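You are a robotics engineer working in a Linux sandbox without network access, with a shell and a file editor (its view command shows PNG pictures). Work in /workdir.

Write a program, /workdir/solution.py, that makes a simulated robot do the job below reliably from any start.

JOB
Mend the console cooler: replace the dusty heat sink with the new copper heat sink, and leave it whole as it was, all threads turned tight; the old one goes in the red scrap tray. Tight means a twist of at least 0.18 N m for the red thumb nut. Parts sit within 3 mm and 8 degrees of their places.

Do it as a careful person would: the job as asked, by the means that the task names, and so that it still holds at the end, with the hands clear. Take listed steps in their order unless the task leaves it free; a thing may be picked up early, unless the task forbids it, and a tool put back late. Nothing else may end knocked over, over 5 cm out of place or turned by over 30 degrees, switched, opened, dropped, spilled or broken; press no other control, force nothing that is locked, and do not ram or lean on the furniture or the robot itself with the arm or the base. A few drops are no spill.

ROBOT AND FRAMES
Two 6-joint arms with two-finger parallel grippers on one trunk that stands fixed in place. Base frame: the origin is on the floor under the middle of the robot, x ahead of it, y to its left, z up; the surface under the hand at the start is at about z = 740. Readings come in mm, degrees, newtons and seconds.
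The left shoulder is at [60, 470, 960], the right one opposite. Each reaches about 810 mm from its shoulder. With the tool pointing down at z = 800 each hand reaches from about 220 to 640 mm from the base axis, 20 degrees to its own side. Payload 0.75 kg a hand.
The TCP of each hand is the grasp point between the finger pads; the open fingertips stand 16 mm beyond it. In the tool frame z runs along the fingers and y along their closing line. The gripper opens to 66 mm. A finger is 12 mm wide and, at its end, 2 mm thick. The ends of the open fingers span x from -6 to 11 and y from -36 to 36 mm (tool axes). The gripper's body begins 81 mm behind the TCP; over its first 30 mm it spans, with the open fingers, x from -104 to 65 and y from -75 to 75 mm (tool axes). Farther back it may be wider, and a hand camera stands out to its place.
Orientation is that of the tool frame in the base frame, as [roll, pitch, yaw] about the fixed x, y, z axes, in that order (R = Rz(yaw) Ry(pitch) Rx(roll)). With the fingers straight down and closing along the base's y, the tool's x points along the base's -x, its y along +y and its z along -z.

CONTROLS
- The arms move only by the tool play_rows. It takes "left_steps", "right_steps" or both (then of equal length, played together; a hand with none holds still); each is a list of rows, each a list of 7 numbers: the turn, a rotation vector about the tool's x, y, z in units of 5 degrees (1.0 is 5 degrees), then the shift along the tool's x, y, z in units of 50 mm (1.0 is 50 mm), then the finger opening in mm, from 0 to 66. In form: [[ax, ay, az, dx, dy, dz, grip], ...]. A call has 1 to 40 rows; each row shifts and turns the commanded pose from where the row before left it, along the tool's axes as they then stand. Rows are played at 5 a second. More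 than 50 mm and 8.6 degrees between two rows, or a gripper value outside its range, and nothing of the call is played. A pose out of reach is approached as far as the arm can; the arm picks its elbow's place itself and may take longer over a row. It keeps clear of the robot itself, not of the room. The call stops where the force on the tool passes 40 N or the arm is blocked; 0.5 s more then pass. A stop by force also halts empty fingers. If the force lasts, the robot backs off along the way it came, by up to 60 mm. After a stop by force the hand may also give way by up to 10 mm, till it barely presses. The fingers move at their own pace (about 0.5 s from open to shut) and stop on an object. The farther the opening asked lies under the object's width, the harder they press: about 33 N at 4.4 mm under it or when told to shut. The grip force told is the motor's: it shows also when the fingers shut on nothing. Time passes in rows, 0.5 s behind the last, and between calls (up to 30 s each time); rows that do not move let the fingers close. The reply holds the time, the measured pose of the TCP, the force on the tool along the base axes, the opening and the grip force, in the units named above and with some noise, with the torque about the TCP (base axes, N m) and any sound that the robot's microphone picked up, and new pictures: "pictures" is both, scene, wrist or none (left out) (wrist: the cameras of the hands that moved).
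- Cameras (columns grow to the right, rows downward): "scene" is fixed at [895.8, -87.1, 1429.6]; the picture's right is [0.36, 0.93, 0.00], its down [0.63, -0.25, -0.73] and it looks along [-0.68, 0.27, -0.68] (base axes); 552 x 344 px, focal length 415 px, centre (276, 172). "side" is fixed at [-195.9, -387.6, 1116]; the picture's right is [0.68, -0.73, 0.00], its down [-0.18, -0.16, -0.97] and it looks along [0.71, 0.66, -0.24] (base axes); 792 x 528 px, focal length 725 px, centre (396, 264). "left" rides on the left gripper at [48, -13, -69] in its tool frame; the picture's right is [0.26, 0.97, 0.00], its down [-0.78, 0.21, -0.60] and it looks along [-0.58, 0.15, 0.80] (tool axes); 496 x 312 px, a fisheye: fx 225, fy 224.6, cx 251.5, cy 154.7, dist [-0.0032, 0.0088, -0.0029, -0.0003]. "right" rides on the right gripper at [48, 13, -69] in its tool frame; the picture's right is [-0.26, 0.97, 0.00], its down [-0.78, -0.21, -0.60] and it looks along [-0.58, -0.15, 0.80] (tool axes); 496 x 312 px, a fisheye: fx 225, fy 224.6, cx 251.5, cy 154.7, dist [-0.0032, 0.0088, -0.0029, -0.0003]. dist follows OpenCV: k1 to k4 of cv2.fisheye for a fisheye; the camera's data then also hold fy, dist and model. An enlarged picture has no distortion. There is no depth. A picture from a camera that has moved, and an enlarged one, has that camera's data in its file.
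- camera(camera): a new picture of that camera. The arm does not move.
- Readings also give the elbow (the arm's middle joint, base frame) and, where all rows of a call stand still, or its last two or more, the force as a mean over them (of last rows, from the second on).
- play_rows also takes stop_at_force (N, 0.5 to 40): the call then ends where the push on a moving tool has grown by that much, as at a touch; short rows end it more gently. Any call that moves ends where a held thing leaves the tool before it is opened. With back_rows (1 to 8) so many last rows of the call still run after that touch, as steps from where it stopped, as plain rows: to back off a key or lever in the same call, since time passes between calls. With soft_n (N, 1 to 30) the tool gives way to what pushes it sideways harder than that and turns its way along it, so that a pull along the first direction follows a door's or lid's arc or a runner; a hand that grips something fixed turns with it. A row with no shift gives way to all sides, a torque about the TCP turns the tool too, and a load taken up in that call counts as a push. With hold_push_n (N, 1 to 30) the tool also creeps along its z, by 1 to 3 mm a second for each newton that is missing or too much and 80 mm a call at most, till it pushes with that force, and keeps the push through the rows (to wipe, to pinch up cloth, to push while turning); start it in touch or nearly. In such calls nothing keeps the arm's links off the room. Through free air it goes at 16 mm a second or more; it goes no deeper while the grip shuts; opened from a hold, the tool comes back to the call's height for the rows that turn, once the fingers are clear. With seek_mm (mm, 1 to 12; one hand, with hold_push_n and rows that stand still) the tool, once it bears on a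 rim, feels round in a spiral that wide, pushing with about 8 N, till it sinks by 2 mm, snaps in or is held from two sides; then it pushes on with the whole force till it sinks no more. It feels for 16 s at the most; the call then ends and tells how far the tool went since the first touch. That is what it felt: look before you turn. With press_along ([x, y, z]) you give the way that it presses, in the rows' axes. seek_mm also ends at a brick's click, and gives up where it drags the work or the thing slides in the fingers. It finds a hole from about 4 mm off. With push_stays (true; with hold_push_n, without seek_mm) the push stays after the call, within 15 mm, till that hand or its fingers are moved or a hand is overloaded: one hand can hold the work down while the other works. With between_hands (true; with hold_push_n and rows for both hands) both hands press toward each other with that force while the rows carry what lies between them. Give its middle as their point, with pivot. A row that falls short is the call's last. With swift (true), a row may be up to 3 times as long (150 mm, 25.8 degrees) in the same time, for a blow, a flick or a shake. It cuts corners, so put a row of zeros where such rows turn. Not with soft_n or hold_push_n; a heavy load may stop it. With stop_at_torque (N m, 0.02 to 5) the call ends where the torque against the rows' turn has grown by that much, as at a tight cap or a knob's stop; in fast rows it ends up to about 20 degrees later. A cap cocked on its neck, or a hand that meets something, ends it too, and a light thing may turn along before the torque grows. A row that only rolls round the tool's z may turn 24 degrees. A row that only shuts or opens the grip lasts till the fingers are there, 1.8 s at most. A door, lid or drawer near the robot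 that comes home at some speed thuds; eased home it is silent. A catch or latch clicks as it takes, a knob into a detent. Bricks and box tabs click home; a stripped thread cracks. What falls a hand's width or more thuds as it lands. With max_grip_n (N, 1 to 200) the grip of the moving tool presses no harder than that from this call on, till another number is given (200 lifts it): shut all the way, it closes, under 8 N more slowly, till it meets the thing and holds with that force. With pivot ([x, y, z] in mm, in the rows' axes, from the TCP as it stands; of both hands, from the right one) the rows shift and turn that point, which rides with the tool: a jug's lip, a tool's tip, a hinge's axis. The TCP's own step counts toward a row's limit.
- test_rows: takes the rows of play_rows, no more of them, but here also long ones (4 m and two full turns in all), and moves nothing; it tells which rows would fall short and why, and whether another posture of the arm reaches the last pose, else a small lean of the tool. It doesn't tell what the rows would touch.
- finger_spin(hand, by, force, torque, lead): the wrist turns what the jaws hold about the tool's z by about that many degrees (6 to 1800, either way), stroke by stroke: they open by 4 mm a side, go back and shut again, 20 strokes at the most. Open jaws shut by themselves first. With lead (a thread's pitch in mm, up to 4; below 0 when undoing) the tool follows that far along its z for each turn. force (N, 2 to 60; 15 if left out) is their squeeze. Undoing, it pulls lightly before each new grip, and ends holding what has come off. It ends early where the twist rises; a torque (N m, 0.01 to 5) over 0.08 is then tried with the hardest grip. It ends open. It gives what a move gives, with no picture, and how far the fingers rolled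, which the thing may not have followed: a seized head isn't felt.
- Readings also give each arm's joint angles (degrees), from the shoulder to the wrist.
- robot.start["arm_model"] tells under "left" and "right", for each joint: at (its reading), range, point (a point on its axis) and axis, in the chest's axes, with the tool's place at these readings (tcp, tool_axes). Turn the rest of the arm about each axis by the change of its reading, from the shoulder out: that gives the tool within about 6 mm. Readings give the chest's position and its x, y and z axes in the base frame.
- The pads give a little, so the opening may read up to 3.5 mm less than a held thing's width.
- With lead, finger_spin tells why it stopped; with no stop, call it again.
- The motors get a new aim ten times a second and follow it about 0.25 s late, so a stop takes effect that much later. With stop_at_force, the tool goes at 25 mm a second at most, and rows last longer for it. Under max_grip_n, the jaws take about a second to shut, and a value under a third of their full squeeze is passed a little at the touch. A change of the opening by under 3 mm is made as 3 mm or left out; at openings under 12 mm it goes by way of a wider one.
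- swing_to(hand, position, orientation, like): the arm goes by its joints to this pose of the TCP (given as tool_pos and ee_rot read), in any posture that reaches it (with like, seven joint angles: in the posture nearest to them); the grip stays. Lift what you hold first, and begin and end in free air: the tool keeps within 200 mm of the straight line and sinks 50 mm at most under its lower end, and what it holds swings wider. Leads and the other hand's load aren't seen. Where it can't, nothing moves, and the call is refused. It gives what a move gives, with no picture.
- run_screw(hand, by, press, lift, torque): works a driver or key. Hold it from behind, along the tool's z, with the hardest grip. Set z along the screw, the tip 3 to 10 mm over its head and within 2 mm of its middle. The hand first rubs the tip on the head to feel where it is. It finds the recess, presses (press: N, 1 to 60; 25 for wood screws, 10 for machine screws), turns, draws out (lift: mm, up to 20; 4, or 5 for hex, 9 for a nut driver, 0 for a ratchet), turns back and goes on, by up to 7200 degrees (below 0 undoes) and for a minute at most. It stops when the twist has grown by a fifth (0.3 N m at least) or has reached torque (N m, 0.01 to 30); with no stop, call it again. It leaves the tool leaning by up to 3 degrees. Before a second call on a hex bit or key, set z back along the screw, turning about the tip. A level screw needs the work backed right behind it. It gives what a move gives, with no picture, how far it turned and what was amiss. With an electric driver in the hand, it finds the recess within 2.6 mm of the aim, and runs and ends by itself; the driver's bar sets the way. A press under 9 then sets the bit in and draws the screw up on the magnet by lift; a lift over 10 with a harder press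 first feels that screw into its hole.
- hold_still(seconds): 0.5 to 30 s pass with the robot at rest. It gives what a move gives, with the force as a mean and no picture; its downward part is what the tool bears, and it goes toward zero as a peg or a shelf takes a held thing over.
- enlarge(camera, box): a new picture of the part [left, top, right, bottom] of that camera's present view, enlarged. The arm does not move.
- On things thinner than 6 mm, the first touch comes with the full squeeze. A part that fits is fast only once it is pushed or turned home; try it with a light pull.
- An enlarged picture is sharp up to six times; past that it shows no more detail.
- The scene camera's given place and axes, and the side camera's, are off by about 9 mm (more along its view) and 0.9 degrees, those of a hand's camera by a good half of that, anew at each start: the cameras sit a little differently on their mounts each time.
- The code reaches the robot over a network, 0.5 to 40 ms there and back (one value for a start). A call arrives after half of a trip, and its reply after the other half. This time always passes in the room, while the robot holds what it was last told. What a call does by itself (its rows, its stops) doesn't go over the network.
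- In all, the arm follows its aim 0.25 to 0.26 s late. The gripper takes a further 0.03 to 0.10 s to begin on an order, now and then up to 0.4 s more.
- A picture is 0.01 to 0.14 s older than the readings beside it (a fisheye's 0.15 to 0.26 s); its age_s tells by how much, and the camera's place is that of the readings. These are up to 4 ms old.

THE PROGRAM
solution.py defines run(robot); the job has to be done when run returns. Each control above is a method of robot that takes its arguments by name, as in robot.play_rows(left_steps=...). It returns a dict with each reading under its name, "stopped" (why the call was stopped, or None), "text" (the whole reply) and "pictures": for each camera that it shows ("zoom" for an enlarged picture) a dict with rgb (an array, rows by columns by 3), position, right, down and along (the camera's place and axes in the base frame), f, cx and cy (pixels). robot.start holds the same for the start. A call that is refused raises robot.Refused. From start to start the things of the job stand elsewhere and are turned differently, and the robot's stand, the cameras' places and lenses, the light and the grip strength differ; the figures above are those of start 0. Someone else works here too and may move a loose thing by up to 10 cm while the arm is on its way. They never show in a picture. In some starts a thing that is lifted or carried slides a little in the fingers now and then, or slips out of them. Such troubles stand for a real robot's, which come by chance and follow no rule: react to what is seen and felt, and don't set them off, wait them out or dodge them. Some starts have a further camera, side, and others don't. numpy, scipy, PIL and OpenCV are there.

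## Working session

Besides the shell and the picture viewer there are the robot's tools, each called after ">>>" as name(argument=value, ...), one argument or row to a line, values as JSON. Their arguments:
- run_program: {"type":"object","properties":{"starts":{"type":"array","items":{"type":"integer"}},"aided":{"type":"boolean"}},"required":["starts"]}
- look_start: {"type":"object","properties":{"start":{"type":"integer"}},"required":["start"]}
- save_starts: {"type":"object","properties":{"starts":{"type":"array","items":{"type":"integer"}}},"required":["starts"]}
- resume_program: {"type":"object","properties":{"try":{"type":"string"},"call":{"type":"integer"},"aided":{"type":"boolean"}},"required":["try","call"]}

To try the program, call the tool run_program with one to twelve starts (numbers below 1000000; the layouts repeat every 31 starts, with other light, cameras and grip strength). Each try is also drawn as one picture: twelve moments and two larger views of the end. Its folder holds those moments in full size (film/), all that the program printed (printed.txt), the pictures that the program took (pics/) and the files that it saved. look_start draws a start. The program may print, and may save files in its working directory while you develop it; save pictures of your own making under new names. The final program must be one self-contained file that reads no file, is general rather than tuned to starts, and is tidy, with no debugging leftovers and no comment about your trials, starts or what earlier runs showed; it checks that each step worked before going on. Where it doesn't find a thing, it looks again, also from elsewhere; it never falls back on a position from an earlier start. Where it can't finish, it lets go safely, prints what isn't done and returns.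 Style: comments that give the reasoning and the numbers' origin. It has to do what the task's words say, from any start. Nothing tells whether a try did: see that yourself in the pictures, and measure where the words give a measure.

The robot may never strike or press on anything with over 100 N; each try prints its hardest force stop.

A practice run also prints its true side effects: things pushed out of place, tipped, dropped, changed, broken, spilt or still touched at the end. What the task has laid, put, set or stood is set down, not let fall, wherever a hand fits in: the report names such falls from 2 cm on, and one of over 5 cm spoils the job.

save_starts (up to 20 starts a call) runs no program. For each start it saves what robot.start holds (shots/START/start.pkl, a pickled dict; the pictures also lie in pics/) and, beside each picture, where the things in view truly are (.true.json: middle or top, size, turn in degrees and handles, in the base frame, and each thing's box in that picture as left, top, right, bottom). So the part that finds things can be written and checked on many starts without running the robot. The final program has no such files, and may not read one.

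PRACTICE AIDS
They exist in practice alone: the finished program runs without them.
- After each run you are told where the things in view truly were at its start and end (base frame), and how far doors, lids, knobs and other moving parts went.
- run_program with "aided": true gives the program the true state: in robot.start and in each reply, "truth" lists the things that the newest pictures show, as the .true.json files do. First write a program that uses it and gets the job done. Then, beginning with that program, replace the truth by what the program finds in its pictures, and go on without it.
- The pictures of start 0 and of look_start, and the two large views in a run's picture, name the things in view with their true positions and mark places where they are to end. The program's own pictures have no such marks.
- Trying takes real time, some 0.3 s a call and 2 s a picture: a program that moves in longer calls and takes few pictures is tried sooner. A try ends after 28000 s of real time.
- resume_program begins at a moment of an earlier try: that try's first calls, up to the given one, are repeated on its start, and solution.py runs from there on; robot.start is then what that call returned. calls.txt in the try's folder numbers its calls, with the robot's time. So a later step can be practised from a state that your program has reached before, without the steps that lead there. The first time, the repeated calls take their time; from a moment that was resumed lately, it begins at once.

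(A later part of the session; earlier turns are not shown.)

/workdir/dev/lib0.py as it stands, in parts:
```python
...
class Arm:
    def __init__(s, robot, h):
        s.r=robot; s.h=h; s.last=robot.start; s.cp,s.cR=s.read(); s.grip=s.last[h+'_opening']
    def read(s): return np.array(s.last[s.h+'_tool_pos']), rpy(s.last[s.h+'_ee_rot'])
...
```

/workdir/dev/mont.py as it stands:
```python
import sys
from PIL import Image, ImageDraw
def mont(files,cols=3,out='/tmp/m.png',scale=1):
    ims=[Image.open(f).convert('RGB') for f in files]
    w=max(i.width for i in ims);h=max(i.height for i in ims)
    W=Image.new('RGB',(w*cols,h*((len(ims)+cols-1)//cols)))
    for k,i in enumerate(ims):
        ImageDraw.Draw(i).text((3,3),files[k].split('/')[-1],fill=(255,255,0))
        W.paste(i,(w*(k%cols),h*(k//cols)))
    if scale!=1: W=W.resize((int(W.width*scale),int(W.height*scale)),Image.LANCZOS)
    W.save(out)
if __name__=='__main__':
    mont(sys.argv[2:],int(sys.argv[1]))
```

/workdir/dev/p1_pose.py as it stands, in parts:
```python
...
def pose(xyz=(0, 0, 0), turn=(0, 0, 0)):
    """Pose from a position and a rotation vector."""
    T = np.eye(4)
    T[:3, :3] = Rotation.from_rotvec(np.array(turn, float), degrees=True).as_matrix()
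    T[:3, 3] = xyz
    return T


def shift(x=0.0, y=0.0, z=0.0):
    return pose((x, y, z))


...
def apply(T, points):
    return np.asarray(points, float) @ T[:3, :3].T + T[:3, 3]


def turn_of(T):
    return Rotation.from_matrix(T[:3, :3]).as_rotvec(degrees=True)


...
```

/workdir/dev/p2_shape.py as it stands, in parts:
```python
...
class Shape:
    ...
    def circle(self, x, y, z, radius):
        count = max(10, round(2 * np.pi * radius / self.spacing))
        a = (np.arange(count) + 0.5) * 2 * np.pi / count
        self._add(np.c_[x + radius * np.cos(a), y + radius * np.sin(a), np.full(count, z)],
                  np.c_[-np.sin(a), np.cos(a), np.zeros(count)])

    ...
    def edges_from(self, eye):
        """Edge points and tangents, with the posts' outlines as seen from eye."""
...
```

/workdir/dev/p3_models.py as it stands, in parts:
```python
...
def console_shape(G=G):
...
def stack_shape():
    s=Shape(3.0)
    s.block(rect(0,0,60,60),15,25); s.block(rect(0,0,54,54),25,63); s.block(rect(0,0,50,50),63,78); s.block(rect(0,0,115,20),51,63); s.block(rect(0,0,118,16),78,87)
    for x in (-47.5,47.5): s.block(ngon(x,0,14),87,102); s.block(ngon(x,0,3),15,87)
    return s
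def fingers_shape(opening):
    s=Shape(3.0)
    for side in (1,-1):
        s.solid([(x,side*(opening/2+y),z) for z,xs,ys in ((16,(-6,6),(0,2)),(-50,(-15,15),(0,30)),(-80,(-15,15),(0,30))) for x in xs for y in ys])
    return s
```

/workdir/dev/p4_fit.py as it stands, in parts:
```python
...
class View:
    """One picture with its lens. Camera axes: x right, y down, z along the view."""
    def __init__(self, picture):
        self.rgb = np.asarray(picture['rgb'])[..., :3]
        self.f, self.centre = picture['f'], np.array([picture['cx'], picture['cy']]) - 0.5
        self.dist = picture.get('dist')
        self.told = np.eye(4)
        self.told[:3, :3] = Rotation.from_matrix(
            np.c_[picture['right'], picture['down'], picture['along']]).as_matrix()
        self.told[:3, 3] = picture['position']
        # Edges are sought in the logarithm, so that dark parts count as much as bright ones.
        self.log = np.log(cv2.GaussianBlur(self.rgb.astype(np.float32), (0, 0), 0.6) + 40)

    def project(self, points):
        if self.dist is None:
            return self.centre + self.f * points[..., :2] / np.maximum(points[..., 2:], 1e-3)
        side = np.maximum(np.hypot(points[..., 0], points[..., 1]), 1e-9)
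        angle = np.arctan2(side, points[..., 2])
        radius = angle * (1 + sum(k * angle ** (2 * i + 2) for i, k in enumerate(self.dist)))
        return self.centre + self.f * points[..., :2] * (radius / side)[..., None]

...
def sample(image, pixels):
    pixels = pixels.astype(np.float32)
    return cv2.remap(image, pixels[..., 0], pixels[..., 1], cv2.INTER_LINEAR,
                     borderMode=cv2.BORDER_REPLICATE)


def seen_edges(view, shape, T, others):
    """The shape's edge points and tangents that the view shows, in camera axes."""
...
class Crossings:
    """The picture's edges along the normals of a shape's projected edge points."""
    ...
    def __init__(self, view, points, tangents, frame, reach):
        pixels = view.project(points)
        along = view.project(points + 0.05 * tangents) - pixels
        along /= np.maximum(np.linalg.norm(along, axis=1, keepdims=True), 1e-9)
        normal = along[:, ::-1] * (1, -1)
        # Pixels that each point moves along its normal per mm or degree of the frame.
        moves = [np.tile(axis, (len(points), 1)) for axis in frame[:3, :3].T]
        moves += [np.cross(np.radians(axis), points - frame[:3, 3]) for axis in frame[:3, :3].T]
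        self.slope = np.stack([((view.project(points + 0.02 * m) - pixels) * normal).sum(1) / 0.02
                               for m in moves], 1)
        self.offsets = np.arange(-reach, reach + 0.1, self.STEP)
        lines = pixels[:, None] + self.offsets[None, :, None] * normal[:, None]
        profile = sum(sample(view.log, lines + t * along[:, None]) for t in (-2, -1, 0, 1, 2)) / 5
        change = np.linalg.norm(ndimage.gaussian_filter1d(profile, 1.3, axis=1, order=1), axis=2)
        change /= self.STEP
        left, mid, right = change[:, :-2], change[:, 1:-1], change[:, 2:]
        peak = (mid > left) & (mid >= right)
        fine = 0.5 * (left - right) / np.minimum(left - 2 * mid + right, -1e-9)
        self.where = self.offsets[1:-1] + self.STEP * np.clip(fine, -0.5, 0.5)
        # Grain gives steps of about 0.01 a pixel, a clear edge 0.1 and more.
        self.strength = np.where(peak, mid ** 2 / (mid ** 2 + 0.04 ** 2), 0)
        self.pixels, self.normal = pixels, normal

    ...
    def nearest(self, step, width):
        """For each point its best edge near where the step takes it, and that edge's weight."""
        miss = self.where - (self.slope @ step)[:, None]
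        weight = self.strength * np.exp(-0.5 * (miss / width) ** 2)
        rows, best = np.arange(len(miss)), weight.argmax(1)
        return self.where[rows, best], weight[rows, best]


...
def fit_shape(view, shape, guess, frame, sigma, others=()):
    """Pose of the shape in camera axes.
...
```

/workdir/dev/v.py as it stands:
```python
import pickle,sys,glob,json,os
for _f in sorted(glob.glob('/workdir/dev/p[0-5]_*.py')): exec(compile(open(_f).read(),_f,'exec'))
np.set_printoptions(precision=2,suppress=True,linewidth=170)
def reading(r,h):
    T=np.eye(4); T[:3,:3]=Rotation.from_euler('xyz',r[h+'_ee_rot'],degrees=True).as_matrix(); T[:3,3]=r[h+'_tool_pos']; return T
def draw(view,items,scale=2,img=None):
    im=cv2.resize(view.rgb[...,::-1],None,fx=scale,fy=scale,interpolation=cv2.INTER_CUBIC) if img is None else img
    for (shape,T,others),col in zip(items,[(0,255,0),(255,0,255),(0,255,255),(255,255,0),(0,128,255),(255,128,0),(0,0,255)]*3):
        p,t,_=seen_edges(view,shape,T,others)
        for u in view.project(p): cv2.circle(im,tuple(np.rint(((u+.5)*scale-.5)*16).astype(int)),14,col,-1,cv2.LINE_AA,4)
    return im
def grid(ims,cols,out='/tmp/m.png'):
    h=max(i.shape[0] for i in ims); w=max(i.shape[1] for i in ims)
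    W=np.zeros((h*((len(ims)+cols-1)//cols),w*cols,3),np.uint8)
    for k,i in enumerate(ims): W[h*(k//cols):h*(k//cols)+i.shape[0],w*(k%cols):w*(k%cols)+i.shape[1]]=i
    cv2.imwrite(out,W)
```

>>> run_program(
  starts=[0,1],
  aided=true,
)

```text
start 0: the program ran to its end; ended at 41 s after 33 calls; force stops 0; side effects: none; picture: runs/005_start0/film.png
truly, at the start (base frame, mm): open games console middle [369.0, 101.0, 801.0], turned -86.0 degrees; copper heat sink middle [449.0, -75.0, 768.0], turned -17.0 degrees; blue air collar middle [374.0, 102.0, 813.0], turned -86.0 degrees; processor fan middle [374.0, 102.0, 822.0], turned -86.0 degrees; clamp bar middle [374.0, 102.0, 834.0], turned -86.0 degrees; red thumb nut middle [371.0, 149.0, 846.0], turned -86.0 degrees; red thumb nut middle [377.0, 54.0, 846.0], turned -86.0 degrees; dusty heat sink middle [374.0, 102.0, 787.0], turned -86.0 degrees; scrap tray top [416.0, 305.0, 756.0], turned -91.0 degrees; beige job board middle [356.0, 62.0, 746.0], turned -91.0 degrees; console cooler leaflet middle [635.0, 13.0, 873.0], turned -102.0 degrees; red scrap tray middle [416.0, 305.0, 766.0], turned -91.0 degrees
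truly, at the end (base frame, mm): open games console middle [369.0, 101.0, 801.0], turned -86.0 degrees; copper heat sink middle [449.0, -75.0, 768.0], turned -17.0 degrees; blue air collar middle [374.0, 102.0, 813.0], turned -86.0 degrees; processor fan middle [374.0, 102.0, 822.0], turned -86.0 degrees; clamp bar middle [374.0, 102.0, 834.0], turned -86.0 degrees; red thumb nut middle [371.0, 149.0, 846.0], turned -86.0 degrees; red thumb nut middle [377.0, 54.0, 846.0], turned -86.0 degrees; dusty heat sink middle [374.0, 102.0, 787.0], turned -86.0 degrees; scrap tray top [416.0, 305.0, 756.0], turned -91.0 degrees; red scrap tray middle [416.0, 305.0, 766.0], turned -91.0 degrees; beige job board middle [356.0, 62.0, 746.0], turned -91.0 degrees; console cooler leaflet middle [635.0, 13.0, 873.0], turned -102.0 degrees
 t 2.8 cmd [ 300. -300. 1000.] read-cmd [ 0.8  0.7 -0.8] rot [ 0.4  0.1 -0.2] F [5.3, 4.4, 1.6] T [0.0, -0.1, 0.01] open 66.0 0.0 stop None
 t 6.1 cmd [374. 102. 940.] read-cmd [1.1 3.9 1.3] rot [ 0.3  -0.03  0.4 ] F [-7.5, 9.0, -3.3] T [-0.2, -0.09, 0.03] open 66.0 0.1 stop None
 t 9.6 cmd [374. 102. 940.] read-cmd [0.6 2.5 0.5] rot [ 0.42 -0.08  0.2 ] F [-6.5, 7.1, -2.1] T [-0.13, -0.07, -0.01] open 66.0 0.1 stop None
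 t 13.3 cmd [374. 102. 940.] read-cmd [0.6 1.8 0.5] rot [0.22 0.04 0.1 ] F [-2.8, 3.4, -0.3] T [-0.04, 0.03, 0.0] open 66.0 0.0 stop None
 t 16.8 cmd [374. 102. 940.] read-cmd [0.6 1.5 0.4] rot [0.31 0.03 0.1 ] F [-4.0, 5.5, -0.1] T [-0.03, 0.04, 0.01] open 66.0 0.1 stop None
 t 20.2 cmd [374. 102. 940.] read-cmd [0.6 1.4 0.3] rot [ 0.36  0.05 -0.2 ] F [-4.7, 6.5, -0.2] T [-0.05, 0.03, -0.03] open 66.0 0.0 stop None
 t 23.9 cmd [374. 102. 940.] read-cmd [1.  0.9 0.2] rot [ 0.22 -0.05 -0.1 ] F [0.5, 0.7, 2.5] T [0.17, 0.17, 0.01] open 66.0 0.0 stop None
 t 29.0 cmd [374. 102. 940.] read-cmd [ 1.   0.8 -0.2] rot [ 0.21 -0.09  0.1 ] F [0.8, 0.5, 0.0] T [0.01, 0.03, 0.02] open 66.0 0.1 stop None
 t 32.4 cmd [300. 230. 850.] read-cmd [-1.3 -1.9 -1.3] rot [ 0.29  0.12 -0.3 ] F [2.9, -3.9, -3.3] T [-0.09, -0.12, -0.02] open 66.0 0.0 stop None
 t 33.7 cmd [300. 230. 850.] read-cmd [-1.4 -1.8 -1.2] rot [ 0.39  0.13 -0.3 ] F [3.0, -3.4, -3.1] T [-0.08, -0.13, -0.07] open 66.0 0.0 stop None
 t 36.6 cmd [300. 230. 850.] read-cmd [-0.8 -1.3 -1.2] rot [ 0.39  0.13 -0.1 ] F [1.7, -1.7, -3.6] T [-0.12, -0.17, -0.01] open 45.0 0.0 stop None
 t 39.7 cmd [300. 230. 850.] read-cmd [-0.8 -1.2 -1. ] rot [ 0.39  0.13 -0.1 ] F [2.8, -1.5, -3.1] T [-0.08, -0.12, -0.02] open 25.0 0.1 stop None
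done

start 1: the program crashed; ended at 0 s after 1 calls; force stops 0; side effects: none; picture: runs/005_start1/film.png
truly, at the start (base frame, mm): open games console middle [392.0, -117.0, 801.0], turned -140.0 degrees; copper heat sink middle [290.0, -320.0, 768.0], turned -74.0 degrees; blue air collar middle [396.0, -121.0, 813.0], turned -140.0 degrees; processor fan middle [396.0, -121.0, 822.0], turned -140.0 degrees; clamp bar middle [396.0, -121.0, 834.0], turned -140.0 degrees; red thumb nut middle [432.0, -90.0, 846.0], turned -140.0 degrees; red thumb nut middle [359.0, -152.0, 846.0], turned -140.0 degrees; dusty heat sink middle [396.0, -121.0, 787.0], turned -140.0 degrees; scrap tray top [571.0, -6.0, 756.0], turned -138.0 degrees; beige job board middle [354.0, -130.0, 746.0], turned -138.0 degrees; red scrap tray middle [571.0, -6.0, 766.0], turned -138.0 degrees; console cooler leaflet middle [527.0, -369.0, 873.0], turned -130.0 degrees
truly, at the end (base frame, mm): open games console middle [392.0, -117.0, 801.0], turned -140.0 degrees; copper heat sink middle [290.0, -320.0, 768.0], turned -74.0 degrees; blue air collar middle [396.0, -121.0, 813.0], turned -140.0 degrees; processor fan middle [396.0, -121.0, 822.0], turned -140.0 degrees; clamp bar middle [396.0, -121.0, 834.0], turned -140.0 degrees; red thumb nut middle [432.0, -90.0, 846.0], turned -140.0 degrees; red thumb nut middle [359.0, -152.0, 846.0], turned -140.0 degrees; dusty heat sink middle [396.0, -121.0, 787.0], turned -140.0 degrees; scrap tray top [571.0, -6.0, 756.0], turned -138.0 degrees; beige job board middle [354.0, -130.0, 746.0], turned -138.0 degrees; red scrap tray middle [571.0, -6.0, 766.0], turned -138.0 degrees; console cooler leaflet middle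 [527.0, -369.0, 873.0], turned -130.0 degrees
Traceback (most recent call last):
  File "solution.py", line 62, in run
    A.go([300,-300 if o=='right' else 300,1000],down(0))
    ~~~~^^^^^^^^^^^^^^^^^^^^^^^^^^^^^^^^^^^^^^^^^^^^^^^^
  File "solution.py", line 51, in go
    s.last=s.r.play_rows(**{s.h+'_steps':rows[i:i+40]},**k)
           ~~~~~~~~~~~~~^^^^^^^^^^^^^^^^^^^^^^^^^^^^^^^^^^^
Refused: 66.1 is not a number from 0 to 66
```

```bash
cd /workdir; sed -i "s/s.grip=s.last\[h+'_opening'\]/s.grip=min(66,s.last[h+'_opening'])/" solution.py dev/lib0.py; cd runs/005_start0/pics; python3 ../../../dev/mont.py 3 $(ls *zoom.png | tail -6)
```

```text
(no output)
```

>>> run_program(
  starts=[1,4],
  aided=true,
)

```text
start 1: the program ran to its end; ended at 41 s after 33 calls; force stops 0; side effects: none; picture: runs/006_start1/film.png
truly, at the start (base frame, mm): open games console middle [392.0, -117.0, 801.0], turned -140.0 degrees; copper heat sink middle [290.0, -320.0, 768.0], turned -74.0 degrees; blue air collar middle [396.0, -121.0, 813.0], turned -140.0 degrees; processor fan middle [396.0, -121.0, 822.0], turned -140.0 degrees; clamp bar middle [396.0, -121.0, 834.0], turned -140.0 degrees; red thumb nut middle [432.0, -90.0, 846.0], turned -140.0 degrees; red thumb nut middle [359.0, -152.0, 846.0], turned -140.0 degrees; dusty heat sink middle [396.0, -121.0, 787.0], turned -140.0 degrees; scrap tray top [571.0, -6.0, 756.0], turned -138.0 degrees; beige job board middle [354.0, -130.0, 746.0], turned -138.0 degrees; red scrap tray middle [571.0, -6.0, 766.0], turned -138.0 degrees; console cooler leaflet middle [527.0, -369.0, 873.0], turned -130.0 degrees
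truly, at the end (base frame, mm): open games console middle [392.0, -117.0, 801.0], turned -140.0 degrees; copper heat sink middle [290.0, -320.0, 768.0], turned -74.0 degrees; blue air collar middle [396.0, -121.0, 813.0], turned -140.0 degrees; processor fan middle [396.0, -121.0, 822.0], turned -140.0 degrees; clamp bar middle [396.0, -121.0, 834.0], turned -140.0 degrees; red thumb nut middle [432.0, -90.0, 846.0], turned -140.0 degrees; red thumb nut middle [359.0, -152.0, 846.0], turned -140.0 degrees; dusty heat sink middle [396.0, -121.0, 787.0], turned -140.0 degrees; scrap tray top [571.0, -6.0, 756.0], turned -138.0 degrees; beige job board middle [354.0, -130.0, 746.0], turned -138.0 degrees; console cooler leaflet middle [527.0, -369.0, 873.0], turned -130.0 degrees; red scrap tray middle [571.0, -6.0, 766.0], turned -138.0 degrees
 t 2.4 cmd [ 300.  300. 1000.] read-cmd [ 3.1 -2.7 -0.9] rot [ 0.   0.1 -0.1] F [5.5, -4.4, 0.7] T [0.16, 0.1, -0.03] open 66.1 0.1 stop None
 t 6.3 cmd [ 396. -121.  940.] read-cmd [-10.  -20.   21.6] rot [-0.22  0.73 20.1 ] F [-7.3, -6.2, -1.7] T [-0.26, 0.16, 0.02] open 66.1 0.1 stop None
 t 9.9 cmd [ 396. -121.  940.] read-cmd [ -9.  -19.3  21.9] rot [-0.15  0.33 19.8 ] F [-2.7, -3.6, -0.2] T [0.0, 0.06, 0.0] open 66.1 0.0 stop None
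 t 13.3 cmd [ 396. -121.  940.] read-cmd [ -8.9 -19.1  21.9] rot [-0.15  0.26 19.5 ] F [-3.7, -3.0, 0.0] T [0.02, 0.08, -0.04] open 66.1 0.1 stop None
 t 16.9 cmd [ 396. -121.  940.] read-cmd [ -8.7 -18.8  22. ] rot [-0.12  0.26 20.  ] F [-4.5, -3.5, -0.7] T [0.06, 0.03, 0.0] open 66.1 0.0 stop None
 t 20.6 cmd [ 396. -121.  940.] read-cmd [ -8.3 -18.5  21.9] rot [-0.03  0.09 19.7 ] F [0.5, 1.2, 2.2] T [-0.14, 0.23, -0.02] open 66.1 0.0 stop None
 t 24.0 cmd [ 396. -121.  940.] read-cmd [ -8.3 -18.5  21.6] rot [-0.04  0.14 19.7 ] F [-4.1, -4.1, 0.0] T [0.05, 0.01, -0.04] open 66.1 0.1 stop None
 t 29.1 cmd [ 396. -121.  940.] read-cmd [ -8. -18.  22.] rot [-0.09  0.21 20.  ] F [1.4, -0.3, 1.3] T [-0.05, 0.12, 0.01] open 66.1 0.1 stop None
 t 32.4 cmd [ 260. -230.  850.] read-cmd [ 36.7 -57.   20.6] rot [-0.05  0.57 20.4 ] F [5.7, 4.6, -1.5] T [-0.08, 0.06, 0.04] open 66.1 0.0 stop None
 t 33.7 cmd [ 260. -230.  850.] read-cmd [ 36.5 -57.2  20.6] rot [-0.05  0.57 20.4 ] F [5.7, 3.5, -1.9] T [-0.07, 0.06, 0.0] open 66.1 0.0 stop None
 t 36.7 cmd [ 260. -230.  850.] read-cmd [ 36.4 -57.4  20.7] rot [-0.05  0.57 20.2 ] F [2.1, 2.9, -2.6] T [0.06, -0.04, 0.03] open 44.8 0.0 stop None
 t 39.7 cmd [ 260. -230.  850.] read-cmd [ 36.3 -57.5  20.8] rot [-0.05  0.57 20.1 ] F [3.1, 2.0, -2.6] T [0.06, -0.1, 0.06] open 25.1 0.1 stop None
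done

start 4: the program ran to its end; ended at 42 s after 33 calls; force stops 0; side effects: none; picture: runs/006_start4/film.png
truly, at the start (base frame, mm): open games console middle [375.0, 58.0, 801.0], turned -79.0 degrees; copper heat sink middle [458.0, -110.0, 768.0], turned -177.0 degrees; blue air collar middle [380.0, 59.0, 813.0], turned -79.0 degrees; processor fan middle [380.0, 59.0, 822.0], turned -79.0 degrees; clamp bar middle [380.0, 59.0, 834.0], turned -79.0 degrees; red thumb nut middle [371.0, 106.0, 846.0], turned -79.0 degrees; red thumb nut middle [388.0, 12.0, 846.0], turned -79.0 degrees; dusty heat sink middle [380.0, 59.0, 787.0], turned -79.0 degrees; scrap tray top [438.0, 266.0, 756.0], turned -90.0 degrees; beige job board middle [382.0, 22.0, 746.0], turned -90.0 degrees; red scrap tray middle [438.0, 266.0, 766.0], turned -90.0 degrees; console cooler leaflet middle [643.0, 88.0, 873.0], turned -92.0 degrees
truly, at the end (base frame, mm): open games console middle [375.0, 58.0, 801.0], turned -79.0 degrees; copper heat sink middle [458.0, -110.0, 768.0], turned -177.0 degrees; blue air collar middle [380.0, 59.0, 813.0], turned -79.0 degrees; processor fan middle [380.0, 59.0, 822.0], turned -79.0 degrees; clamp bar middle [380.0, 59.0, 834.0], turned -79.0 degrees; red thumb nut middle [371.0, 106.0, 846.0], turned -79.0 degrees; red thumb nut middle [388.0, 12.0, 846.0], turned -79.0 degrees; dusty heat sink middle [380.0, 59.0, 787.0], turned -79.0 degrees; scrap tray top [438.0, 266.0, 756.0], turned -90.0 degrees; red scrap tray middle [438.0, 266.0, 766.0], turned -90.0 degrees; beige job board middle [382.0, 22.0, 746.0], turned -90.0 degrees; console cooler leaflet middle [643.0, 88.0, 873.0], turned -92.0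 degrees
 t 2.4 cmd [ 300. -300. 1000.] read-cmd [ 1.5  0.  -1.1] rot [ 0.2 -0.  -0.1] F [6.9, 5.2, 1.7] T [-0.28, 0.17, 0.04] open 66.1 0.1 stop None
 t 5.7 cmd [380.  59. 940.] read-cmd [-0.3  0.   1. ] rot [ 0.4  -0.09  0.2 ] F [-8.7, 10.9, -2.4] T [-0.23, -0.08, 0.01] open 66.1 0.0 stop None
 t 9.3 cmd [380.  59. 940.] read-cmd [-0.3 -0.2  1. ] rot [ 0.35 -0.1  -0.3 ] F [-1.7, 1.5, 1.4] T [0.07, -0.08, -0.04] open 66.1 0.1 stop None
 t 13.0 cmd [380.  59. 940.] read-cmd [ 0.2 -1.   0.6] rot [ 0.17 -0.23 -0.4 ] F [-0.8, 1.0, 0.6] T [0.11, -0.05, -0.03] open 66.1 0.1 stop None
 t 16.8 cmd [380.  59. 940.] read-cmd [ 0.  -1.   0.4] rot [ 0.19 -0.12 -0.4 ] F [-2.0, 1.6, -0.9] T [-0.07, -0.17, -0.03] open 66.1 0.1 stop None
 t 20.5 cmd [380.  59. 940.] read-cmd [-0.1 -1.   0.3] rot [ 0.22  0.03 -0.6 ] F [-1.8, 2.3, -1.1] T [-0.03, -0.17, -0.04] open 66.1 0.0 stop None
 t 24.2 cmd [380.  59. 940.] read-cmd [ 0.  -0.6 -1.6] rot [ 0.32  0.01 -0.4 ] F [0.1, -0.2, 0.7] T [0.1, 0.02, -0.01] open 66.1 0.0 stop None
 t 29.4 cmd [380.  59. 940.] read-cmd [ 0.   0.  -0.6] rot [ 0.41 -0.02 -0.1 ] F [1.9, -3.8, 1.4] T [0.21, 0.08, 0.03] open 66.1 0.0 stop None
 t 32.7 cmd [300. 230. 850.] read-cmd [ 0.8 -0.9 -2.3] rot [0.51 0.51 0.  ] F [5.9, -5.3, -2.6] T [0.02, 0.13, 0.03] open 66.1 0.1 stop None
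 t 34.1 cmd [300. 230. 850.] read-cmd [ 0.8 -0.8 -2.2] rot [0.51 0.51 0.  ] F [4.5, -4.8, -2.5] T [0.0, 0.14, 0.05] open 66.1 0.1 stop None
 t 37.3 cmd [300. 230. 850.] read-cmd [ 0.8 -0.6 -2.1] rot [0.53 0.41 0.  ] F [6.1, -4.9, -2.0] T [0.05, 0.17, 0.04] open 45.1 0.0 stop None
 t 40.5 cmd [300. 230. 850.] read-cmd [ 0.8 -0.4 -1.9] rot [ 0.53  0.41 -0.1 ] F [5.6, -4.5, -2.5] T [0.03, 0.16, 0.05] open 24.8 0.1 stop None
done
```

View /tmp/m.png

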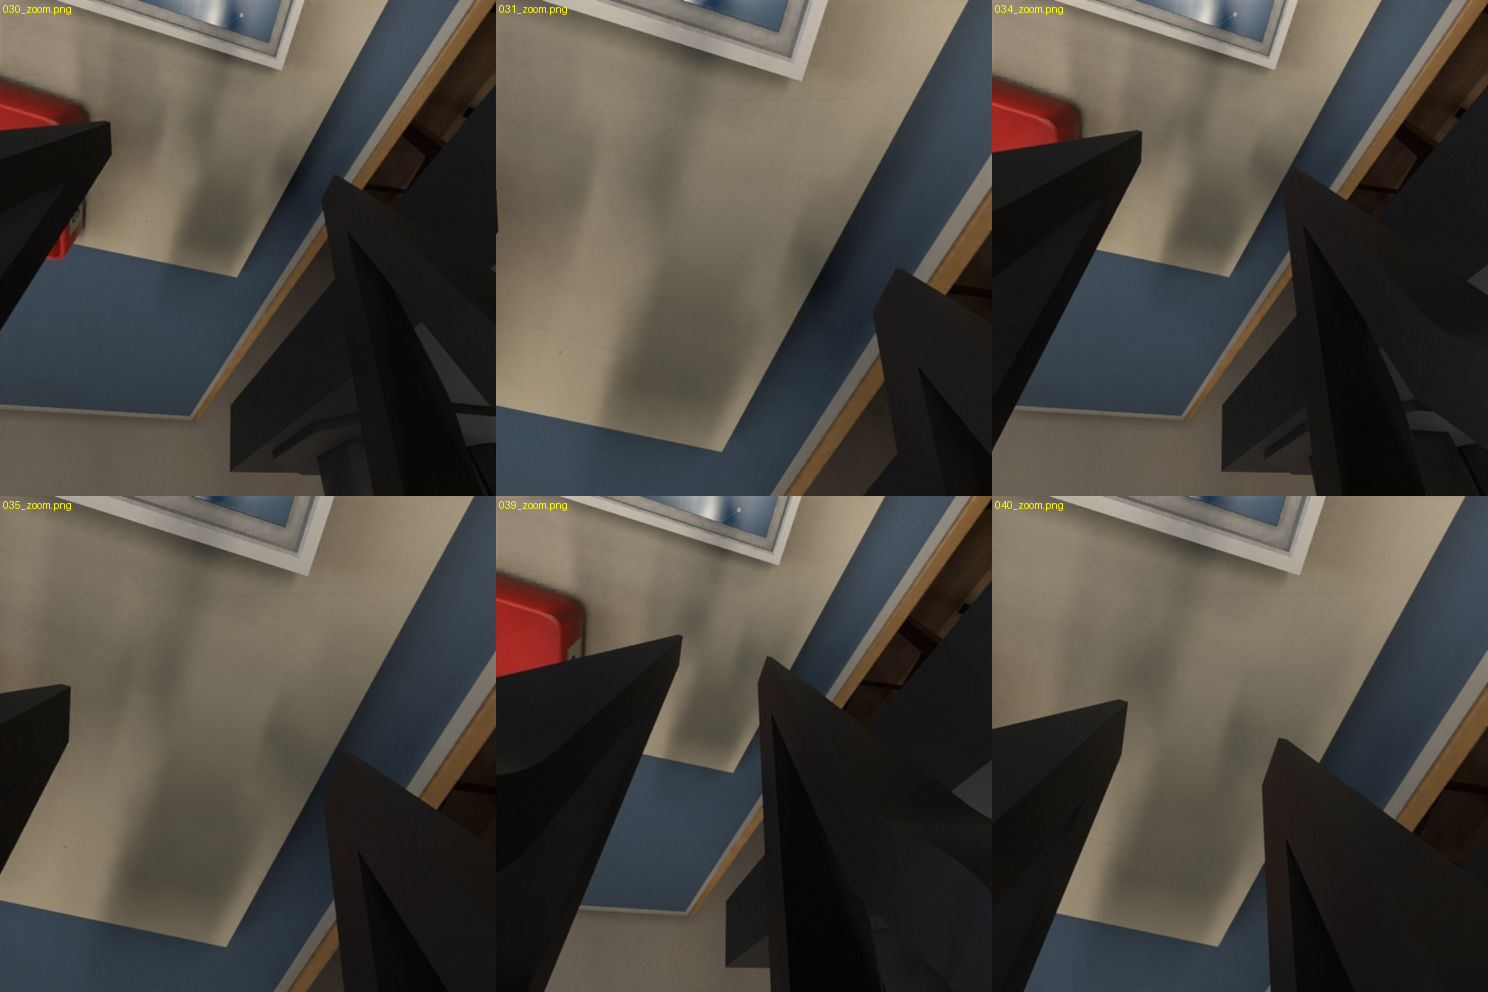

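```bash
cd /workdir/dev; cat > bundle.py <<'E'
from v import *
def bundle(obs,make,G,keys,iters=4,prior=None,width=1.2,posesig=(5,5,5,3,3,3),verbose=True):
    """obs: list of dict(view,T,others,[frame],[pose index 'k'],[make]); refines G[keys] and the poses."""
    G=dict(G); G0=dict(G)
    ks=sorted({o.get('k',i) for i,o in enumerate(obs)},key=str)
    n=len(keys); N=n+6*len(ks)
    for it in range(iters):
        H=np.zeros((N,N)); b=np.zeros(N); shares=[]; cache={}
        for i,o in enumerate(obs):
            mk=o.get('make',make)
            if mk not in cache: cache[mk]=(mk(G),[mk({**G,k:G[k]+1e-3}) for k in keys])
            s,sk=cache[mk]
            v,T=o['view'],o['T']; p,t,keep=seen_edges(v,s,T,o['others'])
            fr=o.get('frame',T); o['fr']=fr
            if len(p)<5: continue
            c=Crossings(v,p,t,fr,8)
            J=np.zeros((len(p),N)); eye=inv(T)[:3,3]
            for j,s2 in enumerate(sk):
                p2=s2.edges_from(eye)[0]
                if len(p2)==len(keep): J[:,j]=((v.project(apply(T,p2[keep]))-c.pixels)*c.normal).sum(1)/1e-3
            a=n+6*ks.index(o.get('k',i)); J[:,a:a+6]=c.slope
            wh,w=c.nearest(np.zeros(6),width); shares.append(w.mean()); o['res']=(wh,w,p,keep)
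            H+=J.T*w@J; b+=J.T*w@wh
        ps=np.array([1/(prior or {}).get(k,3.)**2 for k in keys]+[1/x**2 for x in posesig]*len(ks))
        H+=np.diag(ps); b[:n]-=ps[:n]*[G[k]-G0[k] for k in keys]
        d=np.linalg.solve(H,b)
        for j,k in enumerate(keys): G[k]+=d[j]
        for i,o in enumerate(obs):
            a=n+6*ks.index(o.get('k',i)); o['T']=o['fr']@pose(d[a:a+3],d[a+3:a+6])@inv(o['fr'])@o['T']
    sd=np.sqrt(np.diag(np.linalg.inv(H)))
    if verbose: print('share %.3f'%np.mean(shares),', '.join('%s=%.2f(%.2f)'%(k,G[k],sd[j]) for j,k in enumerate(keys)))
    return G
E
cat > g4.py <<'E'
from bundle import *
con=console_shape(); st=stack_shape(); obs=[]
for run in ('005_start0','006_start1','006_start4'):
  log=pickle.load(open(f'../runs/{run}/log.pkl','rb'))
  for r in log:
    if r['tag']!='roll': continue
    h=r['h']; C=pose((*r['C'][0][:2],752),(0,0,r['C'][1]))
    v=View(r['pictures']['zoom']); tool=reading(r['read'],h)
    T=inv(v.told)@C; fr=inv(v.told)@shift(*tool[:3,3])
    for sg in ([8,8,8,2.5,2.5,2.5],[3,3,3,1,1,1]):
        oth=[(st,T,1.0),(fingers_shape(66),inv(v.told)@tool,8)]
        f=fit_shape(v,con,T,fr,sg,oth); T=f.T
    print(run,'%.2f'%f.share,f.count)
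    obs.append(dict(view=v,T=T,others=oth,tool=tool,C=C,run=run))
keys=[k for k in G if k not in ('stud','studr','studz','tipr','sock','sockz','pcb','pcbx')]
G2=G
for w in (2,1.5,1.2,1.0): G2=bundle(obs,console_shape,G2,keys,width=w)
pickle.dump([(o['run'],o['T'],o['tool'],o['C'],o['view'].told) for o in obs],open('/tmp/roll.pkl','wb'))
for o in obs:
    true=o['C']@inv(o['T'])@inv(o['view'].told)@o['tool']; tool=o['tool']
    print(o['run'],'%.2f'%o['res'][1].mean(),'tool err',true[:3,3]-tool[:3,3],turn_of(true@inv(tool)))
grid([draw(o['view'],[(console_shape(G2),o['T'],o['others'])],1.3) for o in obs[6:18:2]],3)
E
python3 g4.py
```

```text
005_start0 0.75 680
005_start0 0.78 723
005_start0 0.80 720
005_start0 0.78 749
005_start0 0.75 709
005_start0 0.74 679
006_start1 0.80 778
006_start1 0.82 825
006_start1 0.83 779
006_start1 0.85 792
006_start1 0.82 720
006_start1 0.82 723
006_start4 0.77 771
006_start4 0.80 813
006_start4 0.81 792
006_start4 0.79 842
006_start4 0.77 801
006_start4 0.76 732
share 0.949 rim=21.39(0.14), rimw=4.35(0.02), chipz=16.02(0.22), chipy=-56.98(0.04), portz=24.72(0.22), porty0=52.71(0.07), porty1=69.36(0.08), portw=17.90(0.05), portx0=47.86(0.05), portx1=74.80(0.06), capz=24.69(0.25), capr=3.80(0.02), capx=85.88(0.07), c1=24.99(0.11), c2=-29.99(0.08), c3=-44.94(0.08), c4=29.96(0.10), c5=15.08(0.10), c6=-44.98(0.08), pcby=149.94(0.05), pcbc=-5.03(0.02), rimx=216.25(0.10), rimy=166.47(0.09), chipw=14.21(0.08), chiph=10.14(0.06)
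share 0.943 rim=21.43(0.14), rimw=4.35(0.02), chipz=16.06(0.22), chipy=-56.98(0.05), portz=24.74(0.22), porty0=52.71(0.07), porty1=69.36(0.08), portw=17.90(0.05), portx0=47.86(0.05), portx1=74.79(0.06), capz=24.72(0.25), capr=3.79(0.02), capx=85.87(0.07), c1=24.98(0.11), c2=-29.99(0.08), c3=-44.94(0.08), c4=29.96(0.10), c5=15.08(0.11), c6=-44.97(0.08), pcby=149.95(0.05), pcbc=-5.02(0.02), rimx=216.23(0.10), rimy=166.45(0.09), chipw=14.20(0.08), chiph=10.14(0.06)
share 0.936 rim=21.45(0.14), rimw=4.35(0.02), chipz=16.07(0.23), chipy=-56.97(0.05), portz=24.73(0.22), porty0=52.71(0.07), porty1=69.36(0.08), portw=17.90(0.05), portx0=47.87(0.05), portx1=74.80(0.06), capz=24.74(0.25), capr=3.79(0.02), capx=85.87(0.07), c1=24.98(0.11), c2=-29.98(0.08), c3=-44.94(0.08), c4=29.95(0.10), c5=15.08(0.11), c6=-44.97(0.08), pcby=149.95(0.05), pcbc=-5.02(0.02), rimx=216.21(0.10), rimy=166.44(0.09), chipw=14.20(0.08), chiph=10.14(0.06)
share 0.928 rim=21.46(0.14), rimw=4.35(0.02), chipz=16.08(0.23), chipy=-56.97(0.05), portz=24.71(0.23), porty0=52.71(0.07), porty1=69.37(0.09), portw=17.90(0.05), portx0=47.87(0.05), portx1=74.80(0.06), capz=24.75(0.25), capr=3.79(0.02), capx=85.87(0.07), c1=24.98(0.11), c2=-29.98(0.08), c3=-44.94(0.08), c4=29.95(0.10), c5=15.09(0.11), c6=-44.96(0.08), pcby=149.95(0.05), pcbc=-5.02(0.02), rimx=216.20(0.10), rimy=166.43(0.09), chipw=14.20(0.08), chiph=10.14(0.06)
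005_start0 0.92 tool err [  6.63  -1.88 -12.95] [-2.61  1.52  0.13]
005_start0 0.93 tool err [  7.01   4.98 -13.06] [-2.2   1.61  0.17]
005_start0 0.95 tool err [  3.22   9.88 -12.99] [-1.66  1.91  0.16]
005_start0 0.94 tool err [ -3.51  11.65 -12.8 ] [-1.56  2.36  0.14]
005_start0 0.93 tool err [ -9.02   8.51 -12.3 ] [-1.84  2.89  0.13]
005_start0 0.92 tool err [-12.24   2.49 -12.04] [-2.33  2.93  0.16]
006_start1 0.93 tool err [2.21 6.95 2.31] [ 0.42  0.25 -0.61]
006_start1 0.95 tool err [-2.77  7.86  2.52] [ 0.66  0.18 -0.59]
006_start1 0.94 tool err [-6.95  4.82  2.28] [ 0.95  0.3  -0.56]
006_start1 0.94 tool err [-8.96  0.1   2.12] [ 1.06  0.45 -0.57]
006_start1 0.91 tool err [-7.25 -4.01  1.96] [ 0.87  0.67 -0.58]
006_start1 0.90 tool err [-2.55 -7.    2.05] [ 0.76  0.85 -0.56]
006_start4 0.92 tool err [ 0.61 -4.21 11.95] [-1.7   3.76  3.78]
006_start4 0.93 tool err [ 5.48 -3.04 11.7 ] [-2.13  4.1   3.84]
006_start4 0.93 tool err [ 8.3   0.14 11.52] [-2.46  3.98  3.85]
006_start4 0.93 tool err [ 7.95  4.87 11.35] [-2.82  3.59  3.87]
006_start4 0.93 tool err [ 4.85  8.33 11.29] [-2.84  3.12  3.86]
006_start4 0.90 tool err [-0.13  8.88 11.82] [-2.51  2.73  3.89]
```

View /tmp/m.png

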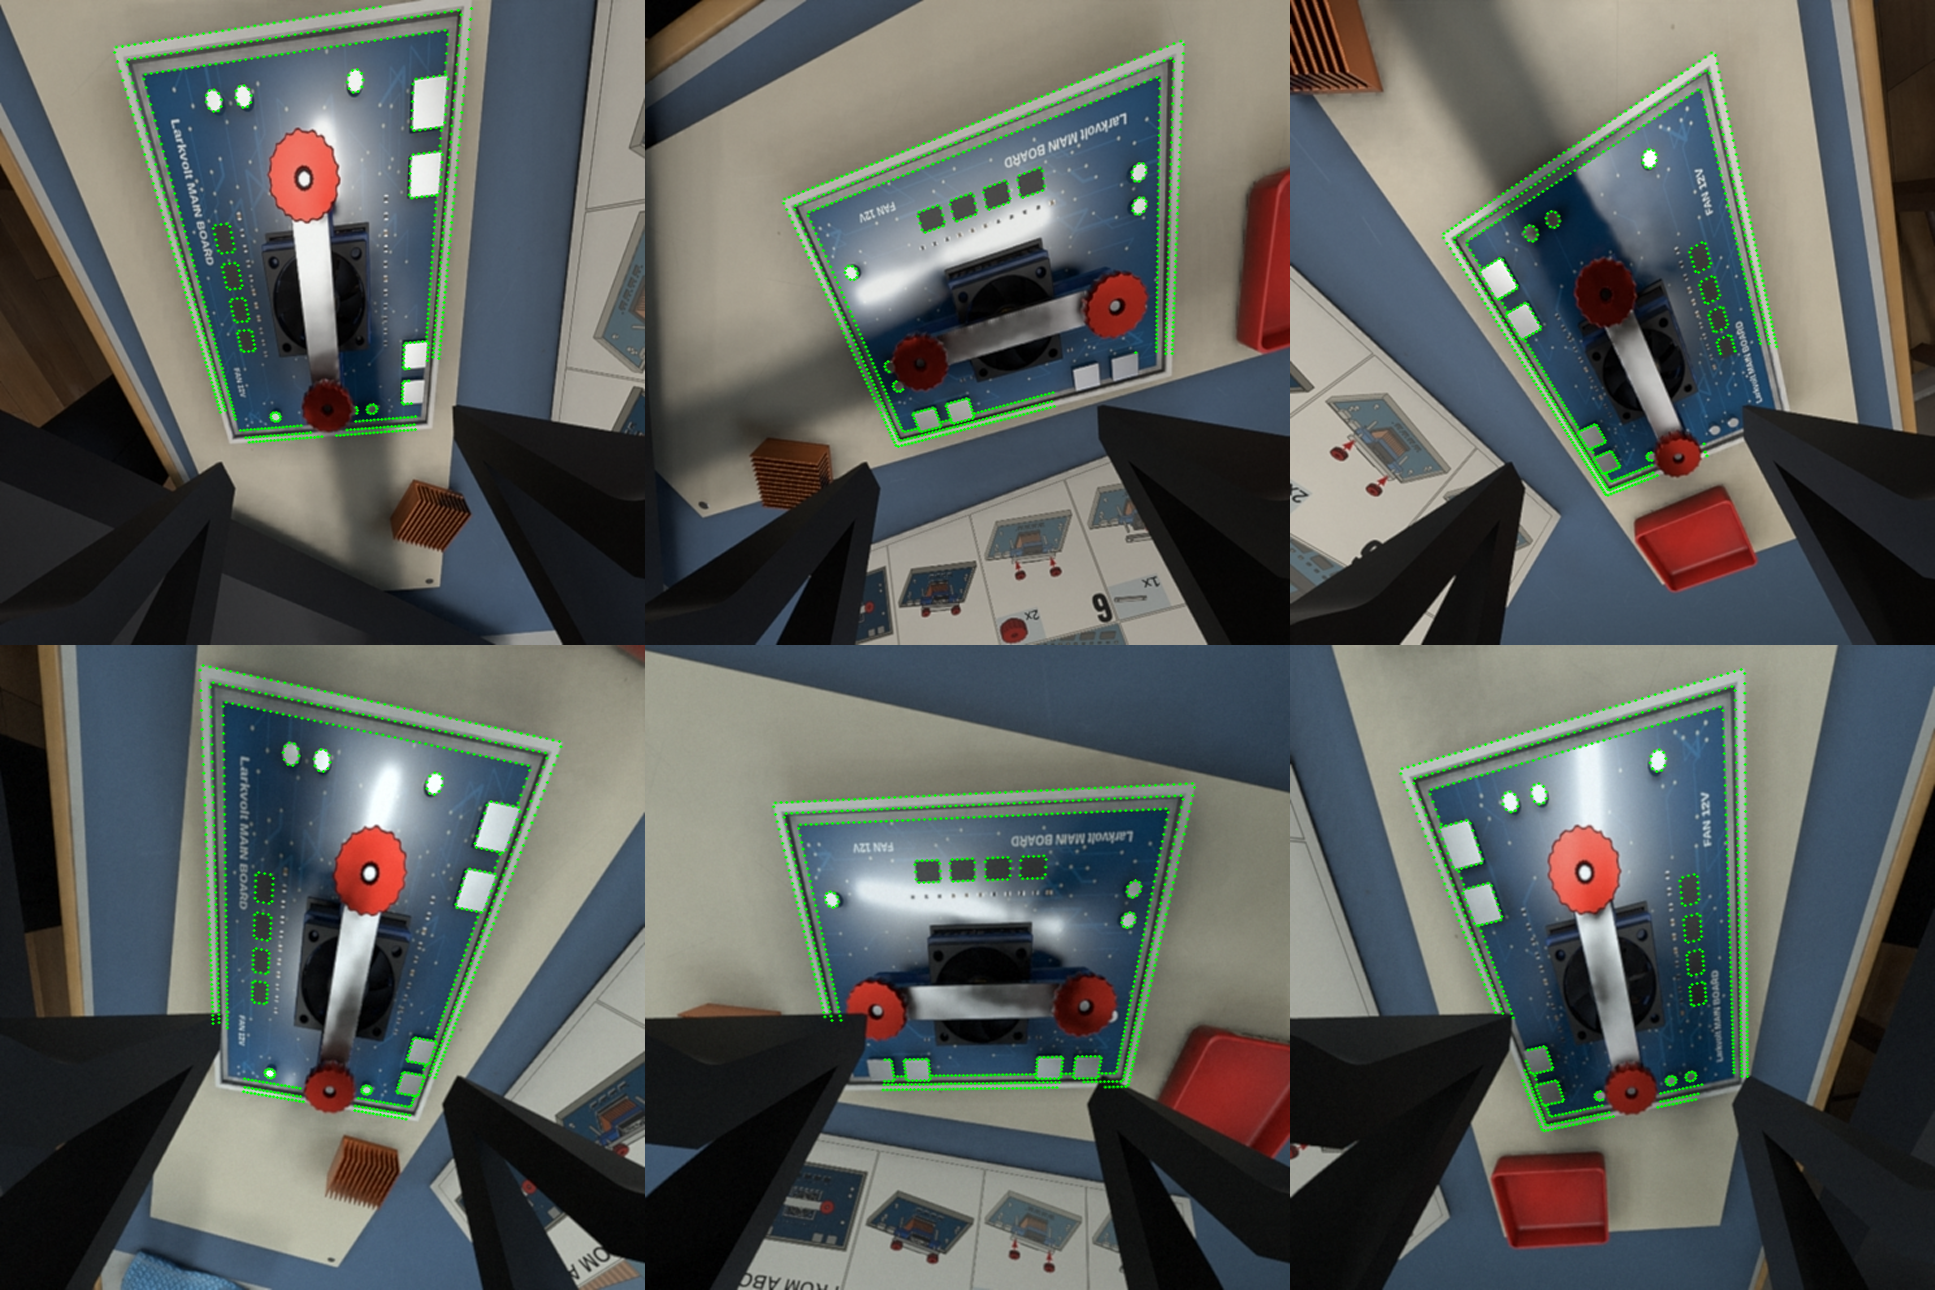

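```bash
cd /workdir/dev; python3 - <<'E'
s=open('p4_fit.py').read()
s=s.replace("""        # Edges are sought in the logarithm, so that dark parts count as much as bright ones.
        self.log = np.log(cv2.GaussianBlur(self.rgb.astype(np.float32), (0, 0), 0.6) + 40)
""","""        self.smooth = cv2.GaussianBlur(self.rgb.astype(np.float32), (0, 0), 0.6)
""")
s=s.replace("sum(sample(view.log, lines + t * along[:, None]) for t in (-2, -1, 0, 1, 2)) / 5","sum(sample(view.smooth, lines + t * along[:, None]) for t in range(-2, 3)) / 5")
s=s.replace("""        # Grain gives steps of about 0.01 a pixel, a clear edge 0.1 and more.
        self.strength = np.where(peak, mid ** 2 / (mid ** 2 + 0.04 ** 2), 0)
""","""        # Contrast is taken relative to the brightness, so that dark parts count as well. Grain
        # gives about 0.01 a pixel, a clear edge 0.1 and more.
        contrast = mid / (profile[:, 1:-1].mean(2) + 40)
        self.strength = np.where(peak, contrast ** 2 / (contrast ** 2 + 0.04 ** 2), 0)
""")
open('p4_fit.py','w').write(s)
E
python3 g4.py | grep share | tail -1
cat > g5.py <<'E'
from v import *
from scipy.optimize import least_squares
D=pickle.load(open('/tmp/roll.pkl','rb')); HE={}
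for run in ('005_start0','006_start1','006_start4'):
    d=[x for x in D if x[0]==run]
    M0=pose(*np.split(np.mean([six(inv(t)@told) for _,T,t,C,told in d],0),2))
    def res(x):
        M=pose((x[0],x[1],0),(x[2],x[3],0))@M0; out=[]
        for _,T,t,C,told in d:
            true=C@inv(T)@inv(M)
            pred=shift(*x[4:7])@shift(*t[:3,3])@pose(turn=x[7:10])@shift(*-t[:3,3])@t
            out+=list(six(inv(pred)@true)*[1,1,1,3,3,3])
        return np.array(out)
    x=least_squares(res,np.zeros(10)).x
    print(run,x); print(res(x).reshape(-1,6)/[1,1,1,3,3,3])
    HE[run]=pose((x[0],x[1],0),(x[2],x[3],0))@M0; print(HE[run][:3,3])
pickle.dump(HE,open('/tmp/he.pkl','wb'))
E
python3 g5.py
```

```text
share 0.931 rim=21.37(0.14), rimw=4.18(0.02), chipz=15.79(0.23), chipy=-56.99(0.05), portz=24.46(0.23), porty0=52.89(0.07), porty1=69.15(0.08), portw=17.62(0.06), portx0=47.89(0.05), portx1=74.83(0.06), capz=24.46(0.25), capr=3.65(0.02), capx=85.90(0.07), c1=24.97(0.11), c2=-29.99(0.08), c3=-44.96(0.08), c4=29.96(0.10), c5=15.07(0.11), c6=-44.99(0.08), pcby=150.00(0.05), pcbc=-5.05(0.02), rimx=216.03(0.10), rimy=166.28(0.09), chipw=14.34(0.08), chiph=10.27(0.06)
005_start0 [ -3.45   9.87  -0.72  -0.19  -3.45   0.54 -12.67  -2.37   2.27   0.15]
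[[ 0.05 -0.16 -0.03 -0.01 -0.01  0.  ]
 [ 0.06  0.34 -0.07  0.08  0.    0.04]
 [-0.06 -0.17  0.1  -0.08 -0.03 -0.03]
 [ 0.04 -0.04  0.05  0.02 -0.04 -0.04]
 [ 0.02 -0.22  0.09 -0.09  0.05  0.  ]
 [-0.11  0.25 -0.14  0.07  0.02  0.03]]
[ 45.18  -4.17 -69.29]
006_start1 [ 7.13 -1.78 -0.3   0.03 -1.32  1.2   1.92  0.74  0.46 -0.58]
[[ 0.12 -0.09  0.06  0.01 -0.01  0.01]
 [-0.01  0.16  0.17  0.01 -0.01  0.06]
 [-0.19 -0.21  0.17 -0.01  0.06  0.  ]
 [ 0.08 -0.13 -0.08 -0.07 -0.06 -0.02]
 [-0.1   0.4  -0.12  0.11  0.02 -0.02]
 [ 0.1  -0.13 -0.21 -0.05  0.01 -0.02]]
[ 54.91  10.71 -70.59]
006_start4 [-7.15 -1.98  0.44  0.54  0.03  3.5  11.56 -2.17  3.37  3.84]
[[ 0.13 -0.09  0.05 -0.04 -0.06  0.04]
 [-0.    0.29  0.04  0.09  0.05 -0.03]
 [-0.06 -0.22  0.04 -0.08 -0.02  0.04]
 [ 0.02 -0.09 -0.07 -0.03  0.01 -0.04]
 [ 0.04 -0.05 -0.07  0.03  0.02 -0.  ]
 [-0.14  0.17  0.02  0.03 -0.   -0.02]]
[ 44.11 -14.49 -67.52]
```

```bash
cd /workdir/dev; cat > g6.py <<'E'
from v import *
HE=pickle.load(open('/tmp/he.pkl','rb')); ims=[]
for run in ('006_start1','006_start4'):
  log=pickle.load(open(f'../runs/{run}/log.pkl','rb'))
  for r in [r for r in log if r['tag']=='finger'][0:6:4]:
    v=View(r['pictures']['zoom']); o=r['read'][r['h']+'_opening']
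    im=cv2.resize(v.rgb[...,::-1],None,fx=1.7,fy=1.7,interpolation=cv2.INTER_CUBIC)
    im=np.clip((im/160.)**0.6*255,0,255).astype(np.uint8)
    for y in (-o/2,o/2):
        for z in (16,6,-4,-14,-24):
            for x in (-6,0,6):
                u=v.project(apply(inv(HE[run]),[x,y,z]))
                cv2.circle(im,tuple(np.rint(u*1.7).astype(int)),2,(0,255,0) if x else (0,0,255),-1)
    ims.append(im)
grid(ims,2)
E
python3 g6.py
```

```text
(no output)
```

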